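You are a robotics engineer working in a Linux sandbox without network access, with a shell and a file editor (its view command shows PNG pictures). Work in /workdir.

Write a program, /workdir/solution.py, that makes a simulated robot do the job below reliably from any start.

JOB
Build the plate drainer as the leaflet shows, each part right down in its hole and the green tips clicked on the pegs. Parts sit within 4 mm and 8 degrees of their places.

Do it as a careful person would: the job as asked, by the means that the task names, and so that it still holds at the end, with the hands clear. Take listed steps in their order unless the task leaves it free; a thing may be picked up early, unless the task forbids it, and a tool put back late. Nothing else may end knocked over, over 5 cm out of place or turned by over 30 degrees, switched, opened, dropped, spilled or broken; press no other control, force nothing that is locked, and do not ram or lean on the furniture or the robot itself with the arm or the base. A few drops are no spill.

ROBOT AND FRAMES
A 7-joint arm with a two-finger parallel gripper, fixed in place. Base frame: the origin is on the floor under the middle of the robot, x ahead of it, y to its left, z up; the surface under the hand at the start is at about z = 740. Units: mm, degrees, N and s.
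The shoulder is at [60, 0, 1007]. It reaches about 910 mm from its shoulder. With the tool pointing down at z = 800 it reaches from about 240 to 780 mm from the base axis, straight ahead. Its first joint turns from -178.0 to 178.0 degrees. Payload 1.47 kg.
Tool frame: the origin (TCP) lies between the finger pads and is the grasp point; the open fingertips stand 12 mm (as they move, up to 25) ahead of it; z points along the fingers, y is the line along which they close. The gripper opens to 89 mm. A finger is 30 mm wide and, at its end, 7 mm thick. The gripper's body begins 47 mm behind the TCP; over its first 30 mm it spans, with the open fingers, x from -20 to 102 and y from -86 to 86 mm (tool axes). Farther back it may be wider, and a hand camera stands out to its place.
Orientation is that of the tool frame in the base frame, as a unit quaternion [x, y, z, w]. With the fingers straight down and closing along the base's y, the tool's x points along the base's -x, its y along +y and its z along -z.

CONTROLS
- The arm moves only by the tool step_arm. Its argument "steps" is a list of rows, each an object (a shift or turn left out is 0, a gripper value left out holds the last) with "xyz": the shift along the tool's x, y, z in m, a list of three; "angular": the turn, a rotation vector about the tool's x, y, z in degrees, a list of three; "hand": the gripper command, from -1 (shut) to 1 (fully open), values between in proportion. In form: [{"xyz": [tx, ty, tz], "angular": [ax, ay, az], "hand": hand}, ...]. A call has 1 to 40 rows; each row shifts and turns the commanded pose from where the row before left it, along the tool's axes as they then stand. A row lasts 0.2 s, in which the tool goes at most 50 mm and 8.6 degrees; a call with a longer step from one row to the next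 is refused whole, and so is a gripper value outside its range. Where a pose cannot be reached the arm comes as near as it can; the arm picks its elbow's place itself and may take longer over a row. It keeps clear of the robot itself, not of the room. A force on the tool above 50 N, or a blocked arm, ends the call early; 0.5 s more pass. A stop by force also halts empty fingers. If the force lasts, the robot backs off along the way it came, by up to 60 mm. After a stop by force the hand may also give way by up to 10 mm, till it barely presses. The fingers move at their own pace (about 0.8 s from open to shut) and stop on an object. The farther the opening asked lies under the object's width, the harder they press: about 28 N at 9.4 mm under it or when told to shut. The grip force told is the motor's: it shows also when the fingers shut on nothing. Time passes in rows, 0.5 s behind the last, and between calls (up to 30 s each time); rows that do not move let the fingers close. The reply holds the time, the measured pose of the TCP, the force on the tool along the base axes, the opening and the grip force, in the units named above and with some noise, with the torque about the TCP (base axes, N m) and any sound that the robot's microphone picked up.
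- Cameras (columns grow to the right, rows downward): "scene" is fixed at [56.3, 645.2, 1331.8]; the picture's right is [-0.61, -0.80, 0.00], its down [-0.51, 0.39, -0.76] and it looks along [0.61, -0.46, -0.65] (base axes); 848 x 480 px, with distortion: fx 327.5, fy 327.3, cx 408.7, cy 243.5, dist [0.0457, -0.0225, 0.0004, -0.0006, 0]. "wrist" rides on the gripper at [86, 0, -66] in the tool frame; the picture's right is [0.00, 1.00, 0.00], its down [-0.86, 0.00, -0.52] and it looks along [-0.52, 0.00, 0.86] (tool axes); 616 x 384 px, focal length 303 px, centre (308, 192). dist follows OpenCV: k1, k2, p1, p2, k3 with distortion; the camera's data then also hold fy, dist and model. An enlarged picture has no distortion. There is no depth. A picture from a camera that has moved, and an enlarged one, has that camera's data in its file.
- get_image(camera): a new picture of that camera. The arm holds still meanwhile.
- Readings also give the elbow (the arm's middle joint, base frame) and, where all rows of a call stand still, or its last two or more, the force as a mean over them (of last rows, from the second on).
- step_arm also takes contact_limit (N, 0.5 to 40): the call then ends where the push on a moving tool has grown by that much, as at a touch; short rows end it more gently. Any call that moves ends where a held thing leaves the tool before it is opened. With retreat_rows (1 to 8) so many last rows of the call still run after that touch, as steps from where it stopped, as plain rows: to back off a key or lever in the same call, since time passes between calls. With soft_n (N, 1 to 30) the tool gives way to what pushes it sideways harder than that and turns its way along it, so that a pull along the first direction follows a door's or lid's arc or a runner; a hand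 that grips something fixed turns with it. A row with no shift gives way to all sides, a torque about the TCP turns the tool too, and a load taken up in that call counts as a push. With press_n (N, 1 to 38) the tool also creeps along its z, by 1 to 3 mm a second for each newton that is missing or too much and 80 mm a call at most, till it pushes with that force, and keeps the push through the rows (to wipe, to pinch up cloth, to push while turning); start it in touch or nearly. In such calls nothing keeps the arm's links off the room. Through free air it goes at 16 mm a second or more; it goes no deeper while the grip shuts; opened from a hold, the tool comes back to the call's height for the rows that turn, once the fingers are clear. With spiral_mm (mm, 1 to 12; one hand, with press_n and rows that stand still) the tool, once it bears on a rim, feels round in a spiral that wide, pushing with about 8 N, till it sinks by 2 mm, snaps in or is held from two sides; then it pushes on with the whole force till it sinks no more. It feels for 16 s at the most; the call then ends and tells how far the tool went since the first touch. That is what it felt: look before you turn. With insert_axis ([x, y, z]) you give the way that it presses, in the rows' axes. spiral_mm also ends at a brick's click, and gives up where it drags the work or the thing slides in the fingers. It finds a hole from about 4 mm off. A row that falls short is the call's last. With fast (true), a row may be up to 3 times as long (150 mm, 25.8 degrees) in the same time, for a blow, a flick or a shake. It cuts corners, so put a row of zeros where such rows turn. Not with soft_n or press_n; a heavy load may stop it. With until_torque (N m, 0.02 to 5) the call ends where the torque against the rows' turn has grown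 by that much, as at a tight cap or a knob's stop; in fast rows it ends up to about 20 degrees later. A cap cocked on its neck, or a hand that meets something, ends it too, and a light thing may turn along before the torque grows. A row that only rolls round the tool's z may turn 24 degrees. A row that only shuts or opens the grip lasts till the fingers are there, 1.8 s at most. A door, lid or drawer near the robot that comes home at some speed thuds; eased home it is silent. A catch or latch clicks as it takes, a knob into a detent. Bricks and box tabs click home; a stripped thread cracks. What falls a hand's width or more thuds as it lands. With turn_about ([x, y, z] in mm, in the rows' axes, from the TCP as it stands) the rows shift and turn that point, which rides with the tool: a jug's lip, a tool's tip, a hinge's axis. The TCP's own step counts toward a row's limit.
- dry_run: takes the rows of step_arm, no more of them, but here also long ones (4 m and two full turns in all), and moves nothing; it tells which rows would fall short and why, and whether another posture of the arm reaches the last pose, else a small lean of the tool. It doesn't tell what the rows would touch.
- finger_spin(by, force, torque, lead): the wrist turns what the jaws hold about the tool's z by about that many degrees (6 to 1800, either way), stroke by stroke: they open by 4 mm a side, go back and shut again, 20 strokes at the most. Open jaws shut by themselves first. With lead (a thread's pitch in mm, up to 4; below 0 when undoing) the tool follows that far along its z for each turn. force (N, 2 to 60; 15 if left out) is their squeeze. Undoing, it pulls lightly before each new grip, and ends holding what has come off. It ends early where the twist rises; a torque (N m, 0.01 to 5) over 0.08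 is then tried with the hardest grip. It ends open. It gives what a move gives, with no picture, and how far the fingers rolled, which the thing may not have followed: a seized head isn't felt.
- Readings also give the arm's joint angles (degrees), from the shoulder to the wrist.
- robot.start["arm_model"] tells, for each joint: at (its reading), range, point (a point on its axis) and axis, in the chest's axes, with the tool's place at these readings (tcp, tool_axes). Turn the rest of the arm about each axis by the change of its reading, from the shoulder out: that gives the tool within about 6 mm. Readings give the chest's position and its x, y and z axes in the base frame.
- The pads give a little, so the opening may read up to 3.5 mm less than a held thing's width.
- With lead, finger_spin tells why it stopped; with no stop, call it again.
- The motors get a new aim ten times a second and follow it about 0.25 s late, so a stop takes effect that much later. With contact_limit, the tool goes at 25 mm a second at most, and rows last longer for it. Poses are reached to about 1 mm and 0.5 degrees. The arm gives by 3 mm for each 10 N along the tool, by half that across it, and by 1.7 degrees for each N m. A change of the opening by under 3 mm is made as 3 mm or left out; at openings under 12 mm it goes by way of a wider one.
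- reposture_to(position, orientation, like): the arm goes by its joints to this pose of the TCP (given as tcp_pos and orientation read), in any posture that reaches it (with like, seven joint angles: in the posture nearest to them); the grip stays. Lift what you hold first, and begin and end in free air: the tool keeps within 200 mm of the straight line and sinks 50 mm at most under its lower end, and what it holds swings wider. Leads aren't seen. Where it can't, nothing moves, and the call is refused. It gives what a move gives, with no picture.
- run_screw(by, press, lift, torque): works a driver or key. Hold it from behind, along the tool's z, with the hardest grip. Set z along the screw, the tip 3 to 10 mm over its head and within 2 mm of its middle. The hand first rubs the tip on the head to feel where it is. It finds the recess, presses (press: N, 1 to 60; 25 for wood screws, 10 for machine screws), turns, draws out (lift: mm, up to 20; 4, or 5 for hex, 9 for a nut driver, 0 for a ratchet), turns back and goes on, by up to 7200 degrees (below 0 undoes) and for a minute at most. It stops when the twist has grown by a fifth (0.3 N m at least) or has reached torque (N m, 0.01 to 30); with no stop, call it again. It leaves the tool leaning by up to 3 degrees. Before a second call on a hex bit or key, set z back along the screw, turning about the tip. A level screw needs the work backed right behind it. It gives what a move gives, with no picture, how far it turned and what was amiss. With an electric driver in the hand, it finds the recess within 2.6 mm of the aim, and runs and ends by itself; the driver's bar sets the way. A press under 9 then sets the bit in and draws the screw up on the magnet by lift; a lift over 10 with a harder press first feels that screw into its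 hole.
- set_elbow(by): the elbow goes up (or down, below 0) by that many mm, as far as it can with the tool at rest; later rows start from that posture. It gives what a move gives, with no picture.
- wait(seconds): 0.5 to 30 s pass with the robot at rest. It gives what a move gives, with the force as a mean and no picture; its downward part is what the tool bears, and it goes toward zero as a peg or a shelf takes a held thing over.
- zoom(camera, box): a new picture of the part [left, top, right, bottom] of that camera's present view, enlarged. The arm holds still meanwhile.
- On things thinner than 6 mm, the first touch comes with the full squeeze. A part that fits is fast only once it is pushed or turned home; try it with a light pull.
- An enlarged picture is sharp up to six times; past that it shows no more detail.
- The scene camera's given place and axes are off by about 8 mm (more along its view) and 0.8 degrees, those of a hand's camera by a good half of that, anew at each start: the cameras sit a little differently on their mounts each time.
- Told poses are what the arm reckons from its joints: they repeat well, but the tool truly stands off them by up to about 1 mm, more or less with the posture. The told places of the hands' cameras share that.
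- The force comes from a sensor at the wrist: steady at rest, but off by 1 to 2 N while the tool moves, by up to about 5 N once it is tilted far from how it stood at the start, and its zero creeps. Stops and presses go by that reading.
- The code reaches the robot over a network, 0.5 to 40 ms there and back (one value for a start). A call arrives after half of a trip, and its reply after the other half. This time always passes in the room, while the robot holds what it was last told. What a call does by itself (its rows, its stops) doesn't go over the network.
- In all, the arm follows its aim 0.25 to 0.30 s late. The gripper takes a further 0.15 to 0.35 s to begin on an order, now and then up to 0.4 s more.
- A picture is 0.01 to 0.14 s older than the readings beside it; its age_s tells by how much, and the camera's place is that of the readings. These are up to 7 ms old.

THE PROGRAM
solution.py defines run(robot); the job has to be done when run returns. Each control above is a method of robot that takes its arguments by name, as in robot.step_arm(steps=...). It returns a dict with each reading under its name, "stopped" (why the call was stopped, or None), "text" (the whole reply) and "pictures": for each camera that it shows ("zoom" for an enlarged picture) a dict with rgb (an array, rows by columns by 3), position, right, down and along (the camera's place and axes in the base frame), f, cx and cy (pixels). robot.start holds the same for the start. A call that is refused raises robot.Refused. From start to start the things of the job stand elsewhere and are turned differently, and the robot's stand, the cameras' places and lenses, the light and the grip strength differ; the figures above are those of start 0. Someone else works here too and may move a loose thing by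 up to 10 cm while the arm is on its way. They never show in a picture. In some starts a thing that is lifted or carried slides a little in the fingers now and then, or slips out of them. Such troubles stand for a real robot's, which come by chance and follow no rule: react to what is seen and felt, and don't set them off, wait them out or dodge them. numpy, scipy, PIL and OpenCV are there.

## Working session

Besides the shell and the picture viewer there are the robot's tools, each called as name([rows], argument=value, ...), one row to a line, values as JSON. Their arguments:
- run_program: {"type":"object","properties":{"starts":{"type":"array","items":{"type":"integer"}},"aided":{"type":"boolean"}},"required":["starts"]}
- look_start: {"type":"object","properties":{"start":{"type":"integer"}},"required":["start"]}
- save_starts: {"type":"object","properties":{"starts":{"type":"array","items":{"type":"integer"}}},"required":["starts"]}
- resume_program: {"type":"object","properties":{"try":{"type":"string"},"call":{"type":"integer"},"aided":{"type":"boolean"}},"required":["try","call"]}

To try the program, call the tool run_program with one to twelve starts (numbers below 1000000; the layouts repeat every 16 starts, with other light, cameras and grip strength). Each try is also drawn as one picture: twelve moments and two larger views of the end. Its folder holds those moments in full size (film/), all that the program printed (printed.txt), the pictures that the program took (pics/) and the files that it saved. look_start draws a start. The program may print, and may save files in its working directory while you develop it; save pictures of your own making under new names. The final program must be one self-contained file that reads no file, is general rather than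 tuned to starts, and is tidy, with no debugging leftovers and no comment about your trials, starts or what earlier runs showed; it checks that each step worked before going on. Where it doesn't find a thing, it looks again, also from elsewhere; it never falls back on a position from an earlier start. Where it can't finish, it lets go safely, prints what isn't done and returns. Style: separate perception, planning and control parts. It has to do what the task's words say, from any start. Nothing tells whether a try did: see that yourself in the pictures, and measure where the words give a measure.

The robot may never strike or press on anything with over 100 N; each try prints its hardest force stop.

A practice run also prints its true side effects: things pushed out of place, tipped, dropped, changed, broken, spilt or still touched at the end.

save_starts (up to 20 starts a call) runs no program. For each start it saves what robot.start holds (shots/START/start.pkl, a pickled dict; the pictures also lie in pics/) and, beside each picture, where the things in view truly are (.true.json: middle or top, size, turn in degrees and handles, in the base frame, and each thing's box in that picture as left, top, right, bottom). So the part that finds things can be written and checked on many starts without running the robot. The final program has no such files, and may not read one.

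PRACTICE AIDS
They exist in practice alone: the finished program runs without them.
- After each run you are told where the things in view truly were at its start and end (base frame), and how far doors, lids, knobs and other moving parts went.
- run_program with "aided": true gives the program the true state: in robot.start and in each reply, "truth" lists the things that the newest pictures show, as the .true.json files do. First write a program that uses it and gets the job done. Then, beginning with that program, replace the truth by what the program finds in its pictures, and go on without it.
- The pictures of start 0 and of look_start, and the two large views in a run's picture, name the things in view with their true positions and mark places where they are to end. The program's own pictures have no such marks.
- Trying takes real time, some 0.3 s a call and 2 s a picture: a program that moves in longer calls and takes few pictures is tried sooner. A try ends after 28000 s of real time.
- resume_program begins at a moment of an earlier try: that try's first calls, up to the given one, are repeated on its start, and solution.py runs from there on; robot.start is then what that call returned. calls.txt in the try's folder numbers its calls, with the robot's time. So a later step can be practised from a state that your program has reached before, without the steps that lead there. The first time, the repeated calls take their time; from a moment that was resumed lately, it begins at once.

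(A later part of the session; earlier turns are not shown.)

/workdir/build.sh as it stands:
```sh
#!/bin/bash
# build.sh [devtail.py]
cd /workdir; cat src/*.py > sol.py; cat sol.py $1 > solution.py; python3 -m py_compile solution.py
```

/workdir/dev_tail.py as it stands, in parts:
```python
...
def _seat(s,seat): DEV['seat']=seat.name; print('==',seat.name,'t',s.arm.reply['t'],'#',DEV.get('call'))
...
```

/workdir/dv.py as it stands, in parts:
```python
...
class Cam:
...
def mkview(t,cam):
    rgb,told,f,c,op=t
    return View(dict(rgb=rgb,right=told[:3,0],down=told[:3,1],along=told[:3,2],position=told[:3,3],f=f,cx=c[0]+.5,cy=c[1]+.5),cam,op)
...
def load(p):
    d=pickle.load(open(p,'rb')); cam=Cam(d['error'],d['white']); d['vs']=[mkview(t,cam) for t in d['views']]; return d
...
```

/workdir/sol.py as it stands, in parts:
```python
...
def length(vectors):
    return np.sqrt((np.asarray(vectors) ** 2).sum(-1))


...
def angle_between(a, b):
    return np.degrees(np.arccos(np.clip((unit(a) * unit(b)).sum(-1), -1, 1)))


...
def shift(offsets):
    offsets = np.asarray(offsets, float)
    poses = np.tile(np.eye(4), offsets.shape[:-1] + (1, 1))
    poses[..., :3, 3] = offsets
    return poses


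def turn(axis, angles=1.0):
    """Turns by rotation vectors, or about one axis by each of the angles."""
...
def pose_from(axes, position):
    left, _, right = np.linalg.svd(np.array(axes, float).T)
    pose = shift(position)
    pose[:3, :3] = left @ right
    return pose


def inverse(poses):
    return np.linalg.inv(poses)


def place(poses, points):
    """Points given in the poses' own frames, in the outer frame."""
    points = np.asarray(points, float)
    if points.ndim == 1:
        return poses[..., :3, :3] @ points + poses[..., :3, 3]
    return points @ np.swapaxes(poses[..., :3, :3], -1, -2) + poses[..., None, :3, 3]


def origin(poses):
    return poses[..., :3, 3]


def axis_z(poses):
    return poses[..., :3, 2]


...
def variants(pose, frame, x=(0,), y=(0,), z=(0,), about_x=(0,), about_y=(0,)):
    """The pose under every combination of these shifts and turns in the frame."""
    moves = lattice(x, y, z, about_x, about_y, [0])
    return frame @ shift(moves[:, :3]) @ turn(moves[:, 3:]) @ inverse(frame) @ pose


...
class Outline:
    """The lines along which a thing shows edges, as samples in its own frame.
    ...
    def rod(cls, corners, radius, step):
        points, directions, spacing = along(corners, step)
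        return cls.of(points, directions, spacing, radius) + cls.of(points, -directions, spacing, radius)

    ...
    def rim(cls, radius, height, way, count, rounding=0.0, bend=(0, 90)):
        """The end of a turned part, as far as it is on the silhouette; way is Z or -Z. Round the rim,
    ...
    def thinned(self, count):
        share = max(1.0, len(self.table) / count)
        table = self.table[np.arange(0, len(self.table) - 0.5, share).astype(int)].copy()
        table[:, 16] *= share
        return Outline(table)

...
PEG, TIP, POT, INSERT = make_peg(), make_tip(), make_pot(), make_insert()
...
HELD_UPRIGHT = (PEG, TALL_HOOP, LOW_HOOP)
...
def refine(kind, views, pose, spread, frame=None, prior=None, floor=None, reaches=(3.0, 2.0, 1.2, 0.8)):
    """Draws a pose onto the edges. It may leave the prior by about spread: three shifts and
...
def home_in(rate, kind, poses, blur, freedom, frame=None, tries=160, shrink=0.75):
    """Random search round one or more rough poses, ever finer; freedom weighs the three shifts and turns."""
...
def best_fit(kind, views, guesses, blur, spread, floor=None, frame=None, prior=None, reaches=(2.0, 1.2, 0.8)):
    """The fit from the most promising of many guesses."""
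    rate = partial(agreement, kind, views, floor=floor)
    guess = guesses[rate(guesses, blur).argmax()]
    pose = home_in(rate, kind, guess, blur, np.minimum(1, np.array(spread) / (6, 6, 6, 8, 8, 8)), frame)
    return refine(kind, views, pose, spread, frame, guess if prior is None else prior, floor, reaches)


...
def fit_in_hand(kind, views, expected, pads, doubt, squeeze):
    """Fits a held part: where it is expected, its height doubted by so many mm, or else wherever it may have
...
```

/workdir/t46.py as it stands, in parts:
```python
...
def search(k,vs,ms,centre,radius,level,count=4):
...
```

View /workdir/tmp/v.png

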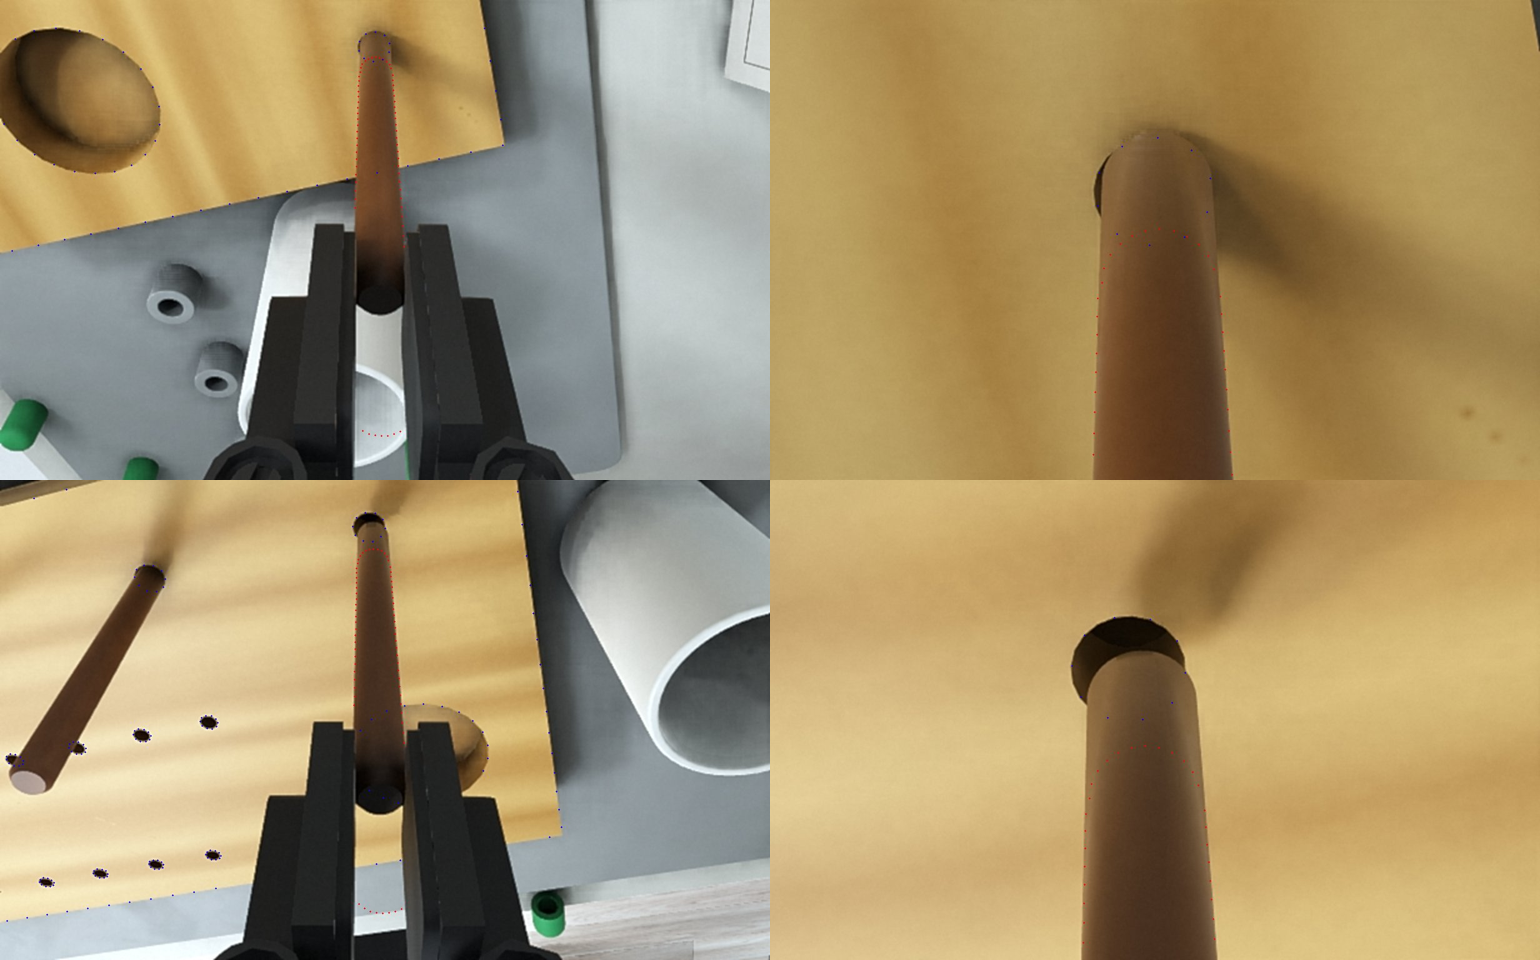

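```bash
cd /workdir && python3 - <<'P'
import glob,re,numpy as np
out={}
for f in sorted(glob.glob('runs/0[12]*/log.txt')):
    run=f.split('/')[1]
    if run[:3] not in('022','023','026','021','020','019','018'): continue
    t=open(f).read()
    for b in t.split('\n== ')[1:]:
        name=b.split(' t ')[0]; kind=name.split()[0]
        m=re.search(r'inhand q ([\d.]+) foot \[([^\]]*)\] rot \[([^\]]*)\]',b)
        if not m: continue
        q=float(m[1]); d=np.array(m[2].split(),float); r=np.array(m[3].split(),float)
        out.setdefault(kind,[]).append((run,name,q,d,r,b.count('press 4 ')))
for k,v in out.items():
    q=np.array([x[2] for x in v]); print(k,len(v),'q pct',np.percentile(q,[0,5,25,50]).round(2))
    for x in v:
        if k in('peg','insert','pot','tip') and (np.linalg.norm(x[3])>4.5 or x[2]<.8 or (k=='peg' and x[5]>2)): print('   ',*x)
P
cat dv.py | head -40
```

```text
peg 190 q pct [0.45 0.88 0.93 0.94]
    020_start5 peg 4 0.95 [ 4.52 -1.61 -4.62] [ 0.31  2.67 -0.53] 1
    021_start14 peg 1 0.71 [ 4.31  0.39 12.6 ] [-0.05  7.23 -0.2 ] 13
    021_start2 peg 2 0.86 [-0.82  0.09 -0.91] [ 0.28 -0.71  0.28] 13
    021_start2 peg 3 0.68 [0.6  0.18 0.71] [0.19 0.07 0.33] 1
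    021_start5 peg 4 0.45 [-1.62  0.18  5.02] [ 0.09 -2.46 -0.12] 4
    022_start22 peg 4 0.78 [ 0.98 -0.62  0.22] [0.7  0.66 0.  ] 1
tip 185 q pct [0.44 0.68 0.81 0.86]
    018_start2 tip 1 0.73 [-0.76  0.22 -0.1 ] [-0.42 -1.24 -0.  ] 0
    018_start3 tip 1 0.79 [-2.27  0.22 -0.18] [-0.11 -2.34 -0.  ] 0
    018_start4 tip 1 0.73 [-1.31 -0.06 -0.32] [ 0.06 -1.37  0.  ] 0
    018_start4 tip 3 0.79 [-0.69  0.01 -0.27] [ 0.02 -1.26  0.  ] 0
    020_start12 tip 2 0.55 [-0.93 -1.09  0.35] [ 0.64 -2.42  0.  ] 0
    020_start14 tip 2 0.79 [-0.97 -0.5   0.1 ] [ 0.   -1.83  0.  ] 0
    020_start14 tip 3 0.46 [-0.84  0.09  0.84] [-0.04 -3.44  0.  ] 0
    020_start2 tip 1 0.71 [-0.54  0.32 -0.54] [-0.95 -1.13 -0.  ] 0
    020_start2 tip 2 0.74 [-0.73  0.07 -0.38] [-0.33 -1.32 -0.  ] 0
    021_start12 tip 2 0.49 [-1.96 -1.08 -0.56] [ 0.87 -1.75  0.  ] 0
    021_start14 tip 1 0.78 [-0.77 -0.05 -0.47] [ 0.05 -0.85  0.  ] 0
    021_start14 tip 2 0.67 [-3.86  0.29  1.68] [-0.11 33.91 -0.35] 0
    021_start14 tip 3 0.73 [-0.44 -0.04 -0.46] [ 0.07  1.15 -0.07] 0
    021_start14 tip 4 0.77 [-2.02 -0.96 -0.66] [ 0.37 -1.39  0.  ] 0
    021_start2 tip 2 0.77 [-0.41 -0.28 -0.35] [ 0.08 -1.27  0.  ] 0
    022_start16 tip 1 0.92 [-4.8  -0.92  3.35] [  0.41 -16.05  -0.35] 0
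    022_start16 tip 2 0.78 [-1.15 -0.23 -0.1 ] [-0.45 -1.79 -0.  ] 0
    022_start17 tip 1 0.79 [-0.69  0.33 -0.28] [-0.15 -1.31 -0.  ] 0
    022_start17 tip 3 0.44 [-0.57  0.52  0.29] [ 0.07 -1.86  0.  ] 0
    022_start17 tip 4 0.44 [-0.66  0.28 -0.15] [-0.11 -1.11 -0.  ] 0
    022_start19 tip 2 0.78 [-0.13 -0.28  0.28] [-0.54 -1.62 -0.  ] 0
    022_start20 tip 1 0.7 [-0.06 -0.68  0.21] [ 0.57 -1.78  0.  ] 0
    022_start20 tip 3 0.79 [-1.5  -1.22  0.22] [ 0.55 -3.09 -0.15] 0
    022_start21 tip 2 0.79 [-1.2   0.64  0.38] [-0.38 -2.62  0.1 ] 0
    022_start22 tip 1 0.78 [-1.43  1.13  0.  ] [-0.43 -2.   -0.  ] 0
    022_start22 tip 3 0.47 [-1.57 -0.24  0.47] [-0.25 -2.65  0.  ] 0
    022_start23 tip 1 0.78 [-0.17 -0.17  0.09] [ 0.09 -1.47  0.  ] 0
    022_start23 tip 2 0.49 [-0.35  0.81  0.47] [-0.43 -2.09 -0.  ] 0
    022_start27 tip 1 0.78 [ 0.34 -0.53  0.33] [-0.01 -1.35 -0.  ] 0
    023_start39 tip 4 0.7 [ 0.74 -0.34  0.09] [ 0.04 -0.07 -0.  ] 0
    026_start33 tip 3 0.61 [-1.43 -0.57 -0.57] [-0.08 -0.08  0.  ] 0
    026_start33 tip 4 0.65 [-0.7  -0.8  -0.47] [-0.   -0.32  0.  ] 0
    026_start34 tip 3 0.75 [0.94 1.01 0.37] [-0.38 -0.51  0.  ] 0
    026_start45 tip 1 0.78 [ 0.63 -0.52 -2.42] [ 0.03  0.47 -0.02] 0
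hoop 275 q pct [0.49 0.83 0.88 0.9 ]
pot 35 q pct [0.73 0.76 0.88 0.92]
    022_start26 pot 0.74 [-1.21  0.15 -0.78] [0.07 0.24 0.11] 1
    023_start32 pot 0.73 [-0.04  0.21  0.35] [ 0.04  0.05 -0.16] 1
    026_start48 pot 0.77 [-0.53 -0.8   1.72] [-0.03  0.43  0.09] 1
insert 34 q pct [0.58 0.67 0.69 0.74]
    018_start1 insert 0.74 [ 1.06 -1.3  -0.98] [ 0.54 -0.83 -0.  ] 1
    018_start2 insert 0.72 [ 1.74  0.89 -1.44] [-0.08 -0.36  0.  ] 1
    018_start30 insert 0.67 [ 0.09  0.02 -0.87] [ 0.09 -0.87  0.  ] 1
    018_start4 insert 0.76 [ 0.05 -1.36 -1.28] [ 0.46 -1.3  -0.12] 1
    018_start5 insert 0.69 [ 1.26  0.83 -0.99] [-0.1  0.7  0. ] 1
    018_start6 insert 0.77 [-0.28 -1.48 -1.96] [-0.07 -2.42  0.12] 1
    021_start14 insert 0.69 [ 0.64 -1.19 -1.42] [ 0.16 -0.72 -0.  ] 1
    021_start2 insert 0.73 [ 0.86  1.13 -0.42] [-0.35 -0.5   0.  ] 1
    022_start16 insert 0.75 [-0.12  1.15 -1.  ] [-0.39 -0.62  0.  ] 1
    022_start17 insert 0.73 [-0.26  0.29 -1.63] [ 0.05 -0.66 -0.  ] 1
    022_start18 insert 0.74 [ 0.07 -0.25 -0.81] [-0.04 -0.57 -0.  ] 1
    022_start19 insert 0.77 [ 0.11 -0.7  -1.23] [0.2  0.34 0.  ] 120
    022_start20 insert 0.74 [ 2.14 -1.32 -1.31] [ 0.13 -0.64 -0.04] 1
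    022_start22 insert 0.66 [-2.26 -2.03 -3.48] [-0.52 -0.51  0.52] 13
    022_start24 insert 0.7 [ 0.24  0.09 -1.33] [ 0.44 -0.59  0.12] 1
    022_start27 insert 0.68 [ 1.38 -0.61 -0.79] [ 0.31 -0.18  0.08] 1
    023_start28 insert 0.76 [ 0.53  1.06 -1.1 ] [-0.72 -0.85 -0.  ] 1
    023_start29 insert 0.67 [ 2.17 -0.25  0.02] [ 0.13  0.09 -0.  ] 1
    023_start31 insert 0.75 [ 0.22 -0.3  -1.01] [ 0.01 -0.64 -0.  ] 1
    023_start32 insert 0.68 [ 1.32 -0.2  -1.5 ] [ 0.22  0.71 -0.  ] 1
    023_start38 insert 0.79 [-7.69 -0.25  1.6 ] [ 0.06 -2.51 -0.06] 13
    023_start39 insert 0.74 [ 0.52  0.71 -2.11] [-0.57  0.55  0.  ] 1
    023_start46 insert 0.73 [-0.24  1.96 -1.67] [-0.74 -0.89  0.  ] 1
    026_start33 insert 0.58 [-1.12 -0.39  0.47] [-0.09 -0.19 -0.  ] 1
    026_start34 insert 0.77 [ 0.41 -0.35 -1.22] [ 0.34 -0.7  -0.  ] 1
    026_start40 insert 0.69 [-0.43  0.2  -1.32] [-0.18 -0.09 -0.05] 1
    026_start42 insert 0.76 [ 0.49  0.58 -1.32] [-0.01 -1.71  0.01] 1
    026_start43 insert 0.71 [-0.16 -0.79  0.3 ] [ 0.2  -0.6   0.05] 1
    026_start44 insert 0.77 [ 0.75  0.22 -0.35] [-0.11 -0.74  0.  ] 1
    026_start45 insert 0.76 [-1.41 -0.11 -0.5 ] [ 0.11 -0.82 -0.  ] 1
    026_start47 insert 0.74 [ 0.03 -1.44 -0.34] [ 1.01 -1.05  0.  ] 1
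    026_start48 insert 0.73 [ 1.23 -0.   -1.09] [-0.1  -0.74 -0.  ] 1
import json,glob,pickle,os,time,sys
import numpy as np,cv2
from PIL import Image
from sol import *
np.set_printoptions(precision=2,suppress=True,linewidth=150)
class Cam:
    def __init__(s,error=None,white=None):
        s.error=np.eye(4) if error is None else error; s.white=np.ones(3,np.float32) if white is None else white
def pic(png):
    j=json.load(open(png[:-4]+'.json')); j=dict(j); j['rgb']=np.array(Image.open(png).convert('RGB')); return j
def mkview(t,cam):
    rgb,told,f,c,op=t
    return View(dict(rgb=rgb,right=told[:3,0],down=told[:3,1],along=told[:3,2],position=told[:3,3],f=f,cx=c[0]+.5,cy=c[1]+.5),cam,op)
def survey(path):
    d=pickle.load(open(path,'rb')); cam=Cam(d['error'],d['white'])
    return d['board'],cam,[mkview(t,cam) for t in d['views']]
def draw(view,items,scale=2,crop=None,floor=None):
    im=cv2.resize(view.rgb.astype(np.uint8),None,fx=scale,fy=scale,interpolation=cv2.INTER_CUBIC)
    for kind,pose,col in items:
        _,px,n,w=view.expect(kind.outline,pose,floor)
        for p in px[w>0]:
            q=((p+.5)*scale-.5); cv2.circle(im,(int(round(q[0])),int(round(q[1]))),0 if scale<3 else 1,col,-1)
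    if crop is not None:
        c=(view.project(crop[0])+.5)*scale; r=crop[1]
        im=cv2.getRectSubPix(im,(2*r,2*r),(float(c[0]),float(c[1])))
    return im
def sheet(ims,cols,out='tmp/m.png'):
    h=max(i.shape[0] for i in ims); w=max(i.shape[1] for i in ims); rows=(len(ims)+cols-1)//cols
    S=np.zeros((rows*h,cols*w,3),np.uint8)
    for k,i in enumerate(ims): S[k//cols*h:k//cols*h+i.shape[0],k%cols*w:k%cols*w+i.shape[1]]=i
    Image.fromarray(S).save(out)
NAMES={'cutlery pot':'pot','pot drain insert':'insert','peg tip':'tip','glass peg':'peg','tall plate hoop':'tall hoop','low saucer hoop':'low hoop'}
def truth(st):
    t=json.load(open(glob.glob(f'shots/{st%16}/pics/*scene.true.json')[0]))
    t=t.get('things',t) if isinstance(t,dict) else t
    return [(NAMES[x['name']],np.array(x['centre']),x['tilt'],x['yaw']) for x in t if x['name'] in NAMES]
def nearest(st,kind,pose):
    m=place(pose,kind.middle); c=[(length(x[1]-m),m-x[1],x[2]) for x in truth(st) if x[0]==kind.name]
    return min(c,key=lambda a:a[0])[1:] if c else None
def offline(st,path=None,cls=None):
```

```bash
cd /workdir && ./build.sh >/dev/null; cat > t60.py <<'P'
from dv import *
import sol
fs=sorted(glob.glob('runs/026*/o*_peg[1-4]_seat.pkl'))[::3]
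def run(d,pose,prior):
    cam=Cam(d['error'],d['white']); views=[mkview(t,cam) for t in d['views']]
    tool=d['tool']; rod=axis_z(prior); across=tool[:3,1]
    pads=pose_from([rod,across,np.cross(rod,across)],place(prior,(PEG.height-18)*Z))
    return sol.fit_in_hand(PEG,views,prior,pads,1.0,0.0)
res={}
t0=time.time()
for f in fs:
    d=pickle.load(open(f,'rb')); true=d['items'][0][1]; tool=d['tool']
    row=[]
    for s,side,sw in ((0,0,0),(-5,0,0),(3,0,0),(6,0,0),(10,0,0),(16,0,0),(24,0,0),(8,4,5),(14,-5,-6)):
        piv=pose_from(tool[:3,:3].T,place(true,(PEG.height-18)*Z))
        prior=shift(s*axis_z(true)+side*tool[:3,0])@piv@turn(Y,sw)@inverse(piv)@true
        r=run(d,true,prior); e=origin(r.pose)-origin(true)
        row.append('%.2f/%4.1f,%5.1f'%(r.quality,length(e[:2]),e[2]))
    print(f[9:16],*row,sep=' | ')
print(time.time()-t0)
for f in sorted(glob.glob('runs/027_start11/o02[2-6]_peg4_seat.pkl')):
    d=pickle.load(open(f,'rb')); r=run(d,None,d['prior']); print('%.2f'%r.quality,origin(inverse(d['tool'])@r.pose),origin(inverse(d['tool'])@d['prior']),angle_between(axis_z(r.pose),Z).round(1))
P
python3 t60.py
```

```text
start33 | 0.93/ 0.1, -0.2 | 0.92/ 2.3, -4.9 | 0.89/ 1.2,  2.6 | 0.86/ 2.4,  5.1 | 0.83/ 4.0,  8.5 | 0.81/ 0.1, 15.7 | 0.92/ 4.1,  7.9 | 0.81/ 3.3,  7.2 | 0.93/ 3.1,  5.5
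start33 | 0.95/ 0.2, -0.4 | 0.90/ 2.3, -5.1 | 0.92/ 0.6,  1.3 | 0.88/ 2.5,  5.5 | 0.84/ 0.9,  9.8 | 0.81/ 0.3, 15.6 | 0.84/ 1.4, 13.5 | 0.80/ 1.8,  8.1 | 0.95/ 2.0,  3.7
start34 | 0.91/ 0.1, -0.2 | 0.87/ 2.2, -4.7 | 0.87/ 1.8,  3.5 | 0.85/ 2.4,  5.1 | 0.81/ 4.1,  8.7 | 0.93/ 1.8,  3.3 | 0.92/ 3.2,  6.1 | 0.93/ 1.7,  3.1 | 0.93/ 1.7,  3.0
start36 | 0.97/ 0.1, -0.3 | 0.90/ 2.3, -4.8 | 0.95/ 1.4,  2.9 | 0.91/ 2.5,  5.3 | 0.80/ 0.7,  9.8 | 0.77/ 1.5, 15.3 | 0.73/ 1.1, 23.5 | 0.87/ 3.1,  6.8 | 0.90/ 3.4,  6.2
start40 | 0.95/ 0.1, -0.3 | 0.91/ 2.4, -4.9 | 0.92/ 1.5,  3.0 | 0.89/ 2.2,  4.5 | 0.83/ 0.7,  9.7 | 0.83/ 0.3, 15.6 | 0.78/ 0.9, 23.8 | 0.78/ 2.4,  8.4 | 0.84/ 0.3, 13.4
start40 | 0.94/ 0.2, -0.4 | 0.91/ 2.6, -5.0 | 0.89/ 1.2,  2.4 | 0.87/ 2.5,  4.9 | 0.82/ 4.5,  8.7 | 0.94/ 2.8,  4.6 | 0.94/ 3.0,  5.2 | 0.81/ 3.3,  6.5 | 0.91/ 3.2,  5.1
start42 | 0.98/ 0.1, -0.2 | 0.94/ 2.4, -4.9 | 0.96/ 0.7,  1.6 | 0.92/ 2.6,  5.4 | 0.88/ 4.1,  8.7 | 0.83/ 0.5, 15.5 | 0.78/ 0.9, 23.6 | 0.84/ 3.1,  6.8 | 0.82/ 0.9, 13.2
start43 | 0.97/ 0.0, -0.1 | 0.96/ 1.1, -2.7 | 0.91/ 1.1,  2.4 | 0.88/ 2.3,  5.1 | 0.87/ 4.0,  8.7 | 0.97/ 2.7,  5.3 | 0.73/ 1.2, 23.6 | 0.84/ 3.2,  7.0 | 0.82/ 5.7, 12.3
start44 | 0.93/ 0.2, -0.4 | 0.93/ 1.3, -3.0 | 0.91/ 0.6,  1.3 | 0.82/ 2.5,  5.1 | 0.81/ 4.2,  8.7 | 0.93/ 2.5,  4.4 | 0.94/ 2.8,  5.2 | 0.94/ 1.2, -2.7 | 0.93/ 1.3,  2.2
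start44 | 0.94/ 0.1, -0.2 | 0.90/ 2.3, -4.9 | 0.89/ 1.2,  2.5 | 0.86/ 2.5,  5.3 | 0.85/ 4.1,  8.8 | 0.94/ 1.6,  3.1 | 0.94/ 3.8,  7.4 | 0.81/ 3.2,  6.8 | 0.93/ 3.9,  7.2
start45 | 0.96/ 0.2, -0.4 | 0.92/ 2.4, -5.0 | 0.94/ 1.5,  3.2 | 0.91/ 2.2,  4.8 | 0.81/ 3.7,  8.1 | 0.95/ 2.3,  4.1 | 0.81/ 1.4, 14.5 | 0.92/ 0.3,  0.2 | 0.80/ 0.2, 13.1
start47 | 0.96/ 0.1, -0.3 | 0.96/ 1.2, -2.9 | 0.93/ 0.6,  1.4 | 0.88/ 2.1,  4.8 | 0.81/ 1.1,  9.2 | 0.96/ 2.1,  4.1 | 0.94/ 3.6,  7.3 | 0.82/ 2.8,  6.4 | 0.92/ 3.4,  6.4
start48 | 0.94/ 0.1, -0.2 | 0.92/ 1.3, -3.0 | 0.92/ 0.7,  1.6 | 0.83/ 2.4,  5.1 | 0.83/ 4.1,  8.8 | 0.94/ 1.9,  3.6 | 0.90/ 3.2,  6.2 | 0.94/ 0.9, -2.2 | 0.76/ 5.8, 12.3
start48 | 0.94/ 0.1, -0.3 | 0.94/ 1.3, -3.0 | 0.91/ 0.6,  1.5 | 0.84/ 2.1,  4.7 | 0.82/ 4.0,  8.7 | 0.95/ 2.0,  3.8 | 0.94/ 3.5,  6.7 | 0.94/ 1.0, -2.5 | 0.94/ 2.7,  4.9
27.78221368789673
0.78 [  1.93   0.54 112.98] [ -0.17  -0.   112.96] 2.0
0.82 [  2.74  -0.17 117.7 ] [  2.14   0.54 117.79] 0.7
0.83 [  1.06  -0.12 117.21] [  2.01  -0.15 117.42] 0.3
0.82 [  0.79  -0.62 118.09] [  1.39  -0.14 118.21] 1.6
0.82 [  4.21  -1.36 117.13] [  1.25  -0.62 117.67] 2.0
```

```bash
cd /workdir && cat > t61.py <<'P'
from dv import *
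import sol
W=float(sys.argv[1]); STEPS=eval(sys.argv[2]); MARGIN=float(sys.argv[3])
radius,height=5.,115.
ends=Outline.rim(radius - 0.3, height, Z, 24, 2.0) + Outline.rim(radius - 0.3, 0, -Z, 24, 2.0)
t=ends.table.copy(); t[:,16]*=W
PEG.outline=Outline.rod([(0, 0, 3), (0, 0, height - 3)], radius, 3.0)+Outline(t); PEG.rough=PEG.outline.thinned(90)
def fit_in_hand(kind, views, expected, pads, doubt, squeeze):
    shifts = np.where(abs(pads[2, :3]) > 0.7, doubt, (2.0, 0.8, 2.0))
    turns = np.array([0.01 if kind.round else 4, 3, 0.4 if kind in HELD_UPRIGHT else 1.5])
    freedom = np.minimum(1, np.r_[shifts / 2, turns / 3])
    rough = home_in(partial(agreement, kind, views), kind, expected, 2.5, freedom, pads)
    fit = max((refine(kind, views, pose, np.r_[shifts, turns], pads, expected) for pose in (expected, rough)),
              key=lambda fit: fit.quality)
    for doubtful, way, swung, blur in STEPS:
        if fit.quality < doubtful:
            slides, swings = np.arange(-4, 5) * way, np.linspace(-swung, swung, 15 if swung < 30 else 21)
            guesses = variants(expected, pads, slides*1.5, [0], slides, [0] if kind.round else swings, swings)
            slid = best_fit(kind, views, guesses, blur, (4, 0.8, 4, *(turns * (1, 2, 1))), frame=pads)
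            fit = slid if slid.quality > fit.quality + MARGIN else fit
    return fit
fs=sorted(glob.glob('runs/026*/o*_peg[1-4]_seat.pkl'))[::4]
def run(d,pose,prior):
    cam=Cam(d['error'],d['white']); views=[mkview(t,cam) for t in d['views']]
    tool=d['tool']; rod=axis_z(prior); across=tool[:3,1]
    pads=pose_from([rod,across,np.cross(rod,across)],place(prior,(PEG.height-18)*Z))
    return fit_in_hand(PEG,views,prior,pads,1.0,0.0)
for f in fs:
    d=pickle.load(open(f,'rb')); true=d['items'][0][1]; tool=d['tool']
    row=[]
    for s,side,sw in ((0,0,0),(3,0,0),(6,0,0),(10,0,0),(16,0,0),(24,0,0),(8,4,5),(14,-5,-6)):
        piv=pose_from(tool[:3,:3].T,place(true,(PEG.height-18)*Z))
        prior=shift(s*axis_z(true)+side*tool[:3,0])@piv@turn(Y,sw)@inverse(piv)@true
        r=run(d,true,prior); e=origin(r.pose)-origin(true)
        row.append('%.2f/%3.1f,%4.1f'%(r.quality,length(e[:2]),e[2]))
    print(f[14:16],*row,sep='|')
for f in sorted(glob.glob('runs/027_start11/o02[2-6]_peg4_seat.pkl')):
    d=pickle.load(open(f,'rb')); r=run(d,None,d['prior']); print('%.2f'%r.quality,origin(inverse(d['tool'])@r.pose),angle_between(axis_z(r.pose),Z).round(1),end='; ')
P
python3 t61.py 3 "((0.8,3,21,2.5),(0.6,4,60,4.0))" 0.1 > tmp/a.txt & python3 t61.py 5 "((0.8,3,21,2.5),(0.6,4,60,4.0))" 0.1 > tmp/b.txt; wait; cat tmp/a.txt; echo; echo; cat tmp/b.txt
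```

```text
33|0.92/0.0,-0.1|0.90/0.8, 1.8|0.82/2.9, 6.1|0.88/4.3, 9.3|0.95/2.1, 3.8|0.95/2.5, 4.7|0.78/3.4, 7.3|0.84/6.1,13.0
34|0.88/0.1,-0.2|0.93/2.1, 3.7|0.93/1.8, 3.1|0.91/1.7, 2.9|0.93/2.0, 3.5|0.91/2.3, 4.2|0.87/2.2, 4.1|0.92/2.3, 3.9
36|0.96/0.0,-0.1|0.83/1.2, 2.7|0.88/2.6, 5.9|0.89/4.1, 9.3|0.95/2.5, 4.8|0.96/2.7, 5.5|0.84/3.3, 7.4|0.92/2.5, 4.4
40|0.91/0.1,-0.1|0.88/1.6, 3.2|0.86/2.3, 4.9|0.69/0.4, 9.7|0.69/0.2,15.8|0.62/0.2,23.9|0.65/11.6, 7.5|0.68/0.5,13.6
42|0.87/0.0,-0.0|0.85/0.8, 1.9|0.87/2.0, 3.6|0.78/4.3, 9.4|0.87/2.2, 4.0|0.86/2.5, 4.9|0.74/3.2, 7.2|0.77/6.1,13.1
43|0.97/0.0,-0.1|0.95/0.8, 1.8|0.83/2.6, 5.5|0.89/4.4, 9.3|0.96/2.6, 4.7|0.97/2.8, 5.3|0.96/1.1,-2.5|0.85/6.1,12.8
44|0.93/0.1,-0.2|0.91/0.7, 1.6|0.93/1.5,-3.6|0.86/4.4, 9.3|0.94/0.7,-1.5|0.88/1.6, 3.7|0.94/0.5,-1.1|0.81/6.2,12.9
45|0.91/0.0,-0.1|0.84/1.2, 2.7|0.80/2.9, 6.3|0.81/4.2, 9.2|0.90/2.1, 3.7|0.83/2.0, 3.9|0.76/3.3, 7.4|0.91/2.2, 3.5
47|0.92/0.0,-0.1|0.91/0.7, 1.8|0.84/2.4, 5.3|0.85/4.2, 9.3|0.94/0.5,-1.3|0.94/2.3, 4.5|0.80/3.2, 7.1|0.82/5.9,12.9
48|0.94/0.0,-0.1|0.93/0.8, 1.8|0.90/2.1,-5.1|0.88/4.3, 9.3|0.95/0.5,-1.3|0.94/2.7, 5.2|0.92/1.1,-2.7|0.82/6.1,12.9
0.63 [  0.18   0.57 113.13] 0.3; 0.64 [  4.09  -0.22 117.79] 1.3; 0.68 [  1.04  -0.15 117.2 ] 0.3; 0.66 [  1.1   -0.64 118.26] 1.4; 0.66 [  3.27  -1.23 116.94] 1.4; 

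33|0.90/0.0,-0.0|0.89/0.8, 1.9|0.80/2.9, 6.2|0.90/4.4, 9.5|0.83/7.2,15.5|0.95/2.8, 5.3|0.77/3.5, 7.6|0.87/6.2,13.2
34|0.87/0.0,-0.1|0.93/2.2, 3.9|0.93/2.0, 3.4|0.85/4.5, 9.4|0.93/2.1, 3.7|0.93/2.7, 5.0|0.90/2.7, 5.1|0.82/6.3,13.1
36|0.96/0.0,-0.0|0.80/1.3, 2.8|0.87/2.7, 6.0|0.91/4.3, 9.5|0.82/6.9,15.5|0.97/2.3, 4.8|0.84/3.3, 7.6|0.88/6.0,13.2
40|0.90/0.0,-0.1|0.86/1.6, 3.3|0.85/2.4, 5.1|0.63/0.5, 9.9|0.60/0.1,16.0|0.55/4.1,23.7|0.69/11.7, 7.6|0.61/1.1,13.9
42|0.85/0.0, 0.0|0.84/0.9, 2.0|0.85/2.0, 3.7|0.81/4.4, 9.6|0.85/2.2, 4.1|0.84/2.3, 4.7|0.71/3.3, 7.4|0.78/6.2,13.3
43|0.96/0.0,-0.0|0.95/0.8, 1.9|0.81/2.7, 5.7|0.91/4.5, 9.5|0.83/7.2,15.4|0.97/3.0, 5.6|0.95/1.2,-2.7|0.88/6.2,13.1
44|0.94/0.0,-0.1|0.92/0.8, 1.8|0.93/1.6,-3.8|0.89/4.6, 9.5|0.94/0.6,-1.3|0.89/2.2, 5.0|0.94/0.3,-0.7|0.85/6.3,13.1
45|0.89/0.0,-0.0|0.82/1.3, 2.8|0.77/3.0, 6.5|0.81/4.3, 9.5|0.89/2.1, 3.9|0.80/2.1, 4.2|0.73/3.6, 8.0|0.90/2.0, 3.1
47|0.92/0.0,-0.0|0.91/0.8, 1.9|0.84/2.5, 5.5|0.88/4.3, 9.5|0.81/7.0,15.5|0.89/2.1, 5.0|0.81/3.2, 7.3|0.86/6.0,13.2
48|0.95/0.0,-0.0|0.93/0.8, 1.9|0.89/2.4,-5.8|0.89/4.4, 9.6|0.81/7.2,15.5|0.87/2.2, 5.1|0.92/1.2,-2.9|0.86/6.2,13.1
0.53 [  0.74   0.51 114.2 ] 1.3; 0.60 [  4.38  -0.2  117.73] 1.4; 0.60 [  1.13  -0.12 117.22] 0.2; 0.59 [  0.73  -0.62 118.3 ] 1.6; 0.60 [  2.6   -1.15 116.95] 1.0; 
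```

```bash
cd /workdir && python3 - <<'P'
from PIL import Image
import glob
fs=[sorted(glob.glob('/workdir/runs/026_start33/o*_peg4_seat0.jpg'))[0],sorted(glob.glob('/workdir/runs/026_start40/o*_peg1_seat0.jpg'))[0],'/workdir/runs/027_start11/o026_peg4_seat0.jpg','/workdir/runs/027_start11/o027_peg4_hand0.jpg']
W=Image.new('RGB',(1600,768))
for i,f in enumerate(fs):
    im=Image.open(f); W.paste(im.crop((416,0,816,768)),(i*400,0))
W.save('/workdir/tmp/v.png')
P
```

```text
(no output)
```

View /workdir/tmp/v.png

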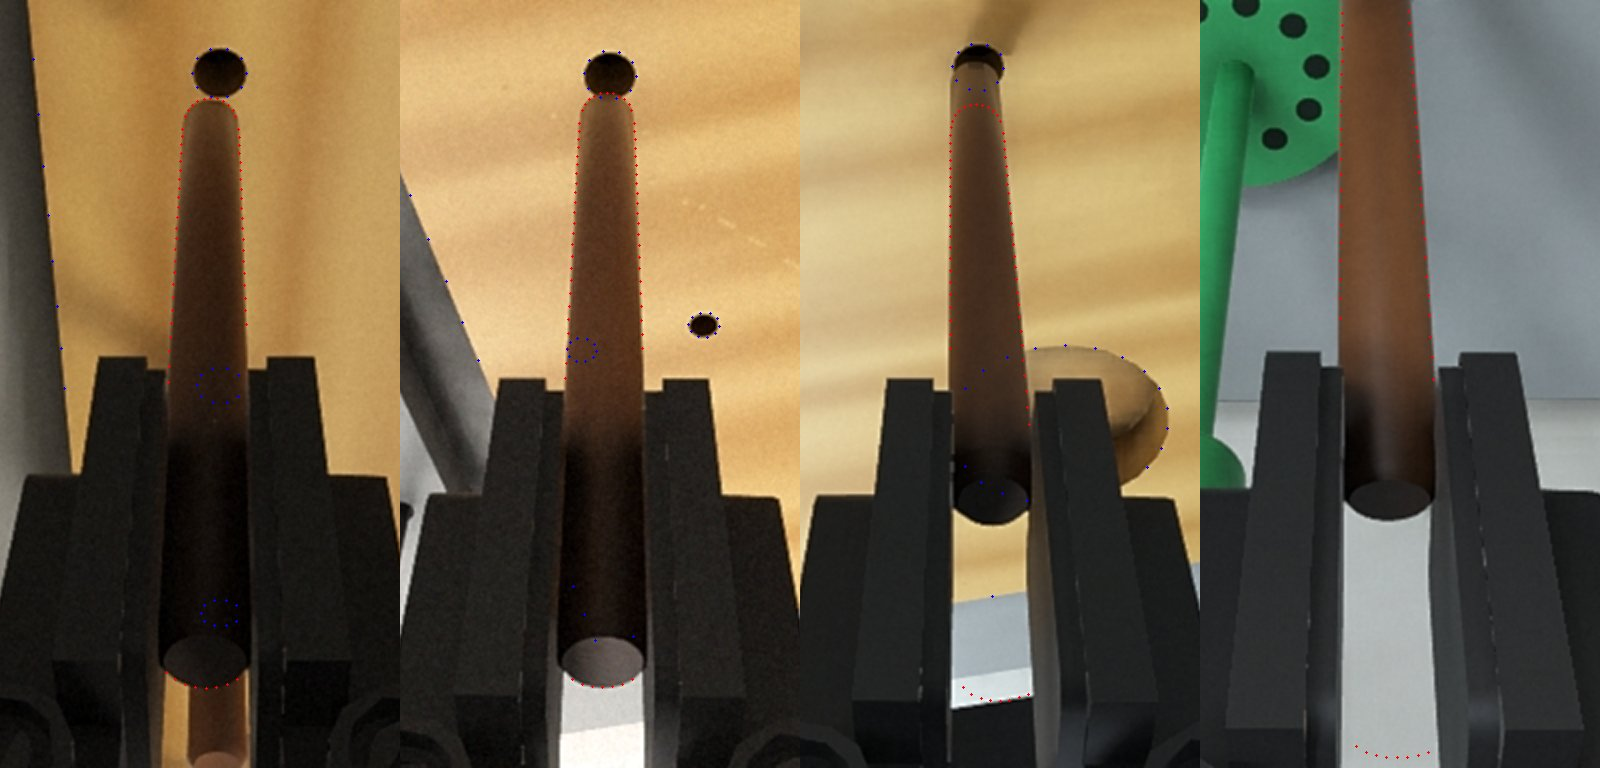

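```bash
cd /workdir && sed -i 's/variants(expected, pads, slides\*1.5, /variants(expected, pads, span(-8*way,8*way,way), /' t61.py && (python3 t61.py 1 "((0.9,3,21,2.5),(0.6,4,60,4.0))" 0.1 > tmp/a.txt & python3 t61.py 2 "((0.9,3,21,2.5),(0.6,4,60,4.0))" 0.1 > tmp/b.txt; wait; cat tmp/a.txt; echo; echo; cat tmp/b.txt)
```

```text
33|0.93/0.1,-0.2|0.89/1.2, 2.6|0.86/2.4, 5.1|0.83/4.0, 8.5|0.95/1.8, 3.3|0.94/1.7, 2.9|0.81/3.3, 7.2|0.93/2.4, 4.1
34|0.90/0.2,-0.4|0.84/1.1, 2.3|0.81/2.3, 4.9|0.86/1.3,-3.4|0.89/1.4, 2.2|0.92/1.8, 3.0|0.85/3.8,-8.3|0.92/1.9, 3.0
36|0.97/0.1,-0.2|0.92/1.9, 4.1|0.90/2.5, 5.5|0.85/3.9, 8.7|0.93/2.5, 4.8|0.95/2.4, 4.7|0.85/3.1, 7.0|0.82/0.5,13.5
40|0.95/0.1,-0.3|0.92/1.5, 3.0|0.89/2.2, 4.5|0.83/0.7, 9.7|0.83/0.3,15.6|0.78/0.9,23.8|0.78/2.4, 8.4|0.84/0.3,13.4
42|0.90/0.0,-0.1|0.84/1.2, 2.6|0.81/2.3, 5.0|0.80/4.1, 8.9|0.91/1.3, 2.1|0.91/1.5, 2.6|0.91/1.4, 2.5|0.90/1.9, 3.2
43|0.97/0.1,-0.2|0.90/1.2, 2.6|0.87/2.3, 5.0|0.86/4.1, 8.7|0.95/1.4,-3.4|0.96/2.4, 4.4|0.97/0.9,-2.1|0.95/1.6,-3.7
44|0.93/0.2,-0.4|0.91/0.6, 1.3|0.93/1.6,-3.8|0.93/1.8,-4.1|0.94/1.4,-3.4|0.93/1.4, 2.3|0.94/1.2,-2.7|0.93/1.6,-3.7
45|0.94/0.1,-0.2|0.88/0.8, 1.9|0.84/2.4, 5.3|0.80/0.4, 9.5|0.92/2.2, 4.1|0.93/2.0, 3.7|0.79/3.1, 7.0|0.88/1.1, 1.1
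47|0.92/0.1,-0.2|0.90/0.6, 1.5|0.86/2.3, 5.0|0.81/4.0, 8.8|0.92/1.4,-3.3|0.95/1.7, 2.8|0.93/1.0,-2.3|0.91/1.5,-3.7
48|0.94/0.1,-0.2|0.92/0.7, 1.6|0.83/2.4, 5.1|0.83/4.1, 8.8|0.92/1.3,-3.1|0.94/2.0, 3.6|0.94/0.9,-2.2|0.91/1.5,-3.7
0.78 [  1.93   0.54 112.98] 2.0; 0.82 [  2.74  -0.17 117.7 ] 0.7; 0.83 [  1.06  -0.12 117.21] 0.3; 0.82 [  0.79  -0.62 118.09] 1.6; 0.82 [  4.21  -1.36 117.13] 2.0; 

33|0.92/0.0,-0.1|0.91/0.7, 1.7|0.83/2.8, 5.9|0.86/4.2, 9.1|0.95/2.0, 3.6|0.95/2.3, 4.2|0.79/3.3, 7.1|0.93/2.8, 4.9
34|0.89/0.1,-0.3|0.81/1.2, 2.6|0.92/2.0, 3.4|0.85/3.9,-8.4|0.91/1.6, 2.7|0.92/2.0, 3.4|0.73/3.3, 7.1|0.92/2.0, 3.2
36|0.97/0.0,-0.1|0.86/1.2, 2.6|0.89/2.6, 5.7|0.87/4.1, 9.1|0.94/2.6, 5.1|0.94/2.5, 4.8|0.84/3.2, 7.2|0.90/2.6, 4.6
40|0.93/0.1,-0.2|0.89/1.6, 3.1|0.88/2.3, 4.8|0.75/0.4, 9.6|0.74/0.2,15.7|0.67/0.6,23.9|0.66/2.5, 8.2|0.75/0.3,13.7
42|0.88/0.0,-0.1|0.86/0.8, 1.8|0.78/2.4, 5.3|0.80/4.2, 9.2|0.89/1.8, 3.2|0.89/1.7, 2.8|0.89/1.7, 3.1|0.87/1.9, 3.1
43|0.97/0.1,-0.1|0.95/0.7, 1.7|0.85/2.5, 5.3|0.88/4.3, 9.1|0.94/1.6,-3.8|0.96/2.6, 4.7|0.96/1.0,-2.3|0.93/1.8,-4.3
44|0.93/0.1,-0.3|0.91/0.7, 1.5|0.93/1.8,-4.2|0.84/4.3, 9.1|0.93/1.8,-4.1|0.95/1.8, 3.1|0.94/1.2,-2.8|0.93/1.7,-4.0
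45|0.92/0.0,-0.1|0.86/1.2, 2.6|0.80/2.8, 6.0|0.81/4.0, 8.9|0.91/2.3, 4.2|0.91/2.2, 4.0|0.77/3.4, 7.6|0.92/2.2, 3.6
47|0.92/0.1,-0.1|0.90/0.7, 1.7|0.85/2.3, 5.2|0.84/4.1, 9.1|0.92/1.5,-3.6|0.93/0.2,-0.5|0.92/1.1,-2.6|0.91/1.7,-4.2
48|0.94/0.0,-0.1|0.92/0.7, 1.7|0.90/2.0,-4.6|0.85/4.2, 9.1|0.91/1.4,-3.4|0.94/2.2, 4.0|0.93/1.0,-2.4|0.91/1.7,-4.1
0.67 [  3.53   0.49 112.71] 3.1; 0.71 [  3.97  -0.21 117.83] 1.2; 0.72 [  1.06  -0.13 117.22] 0.3; 0.72 [  1.13  -0.64 118.22] 1.4; 0.71 [  2.14  -1.24 116.88] 0.7; 
```

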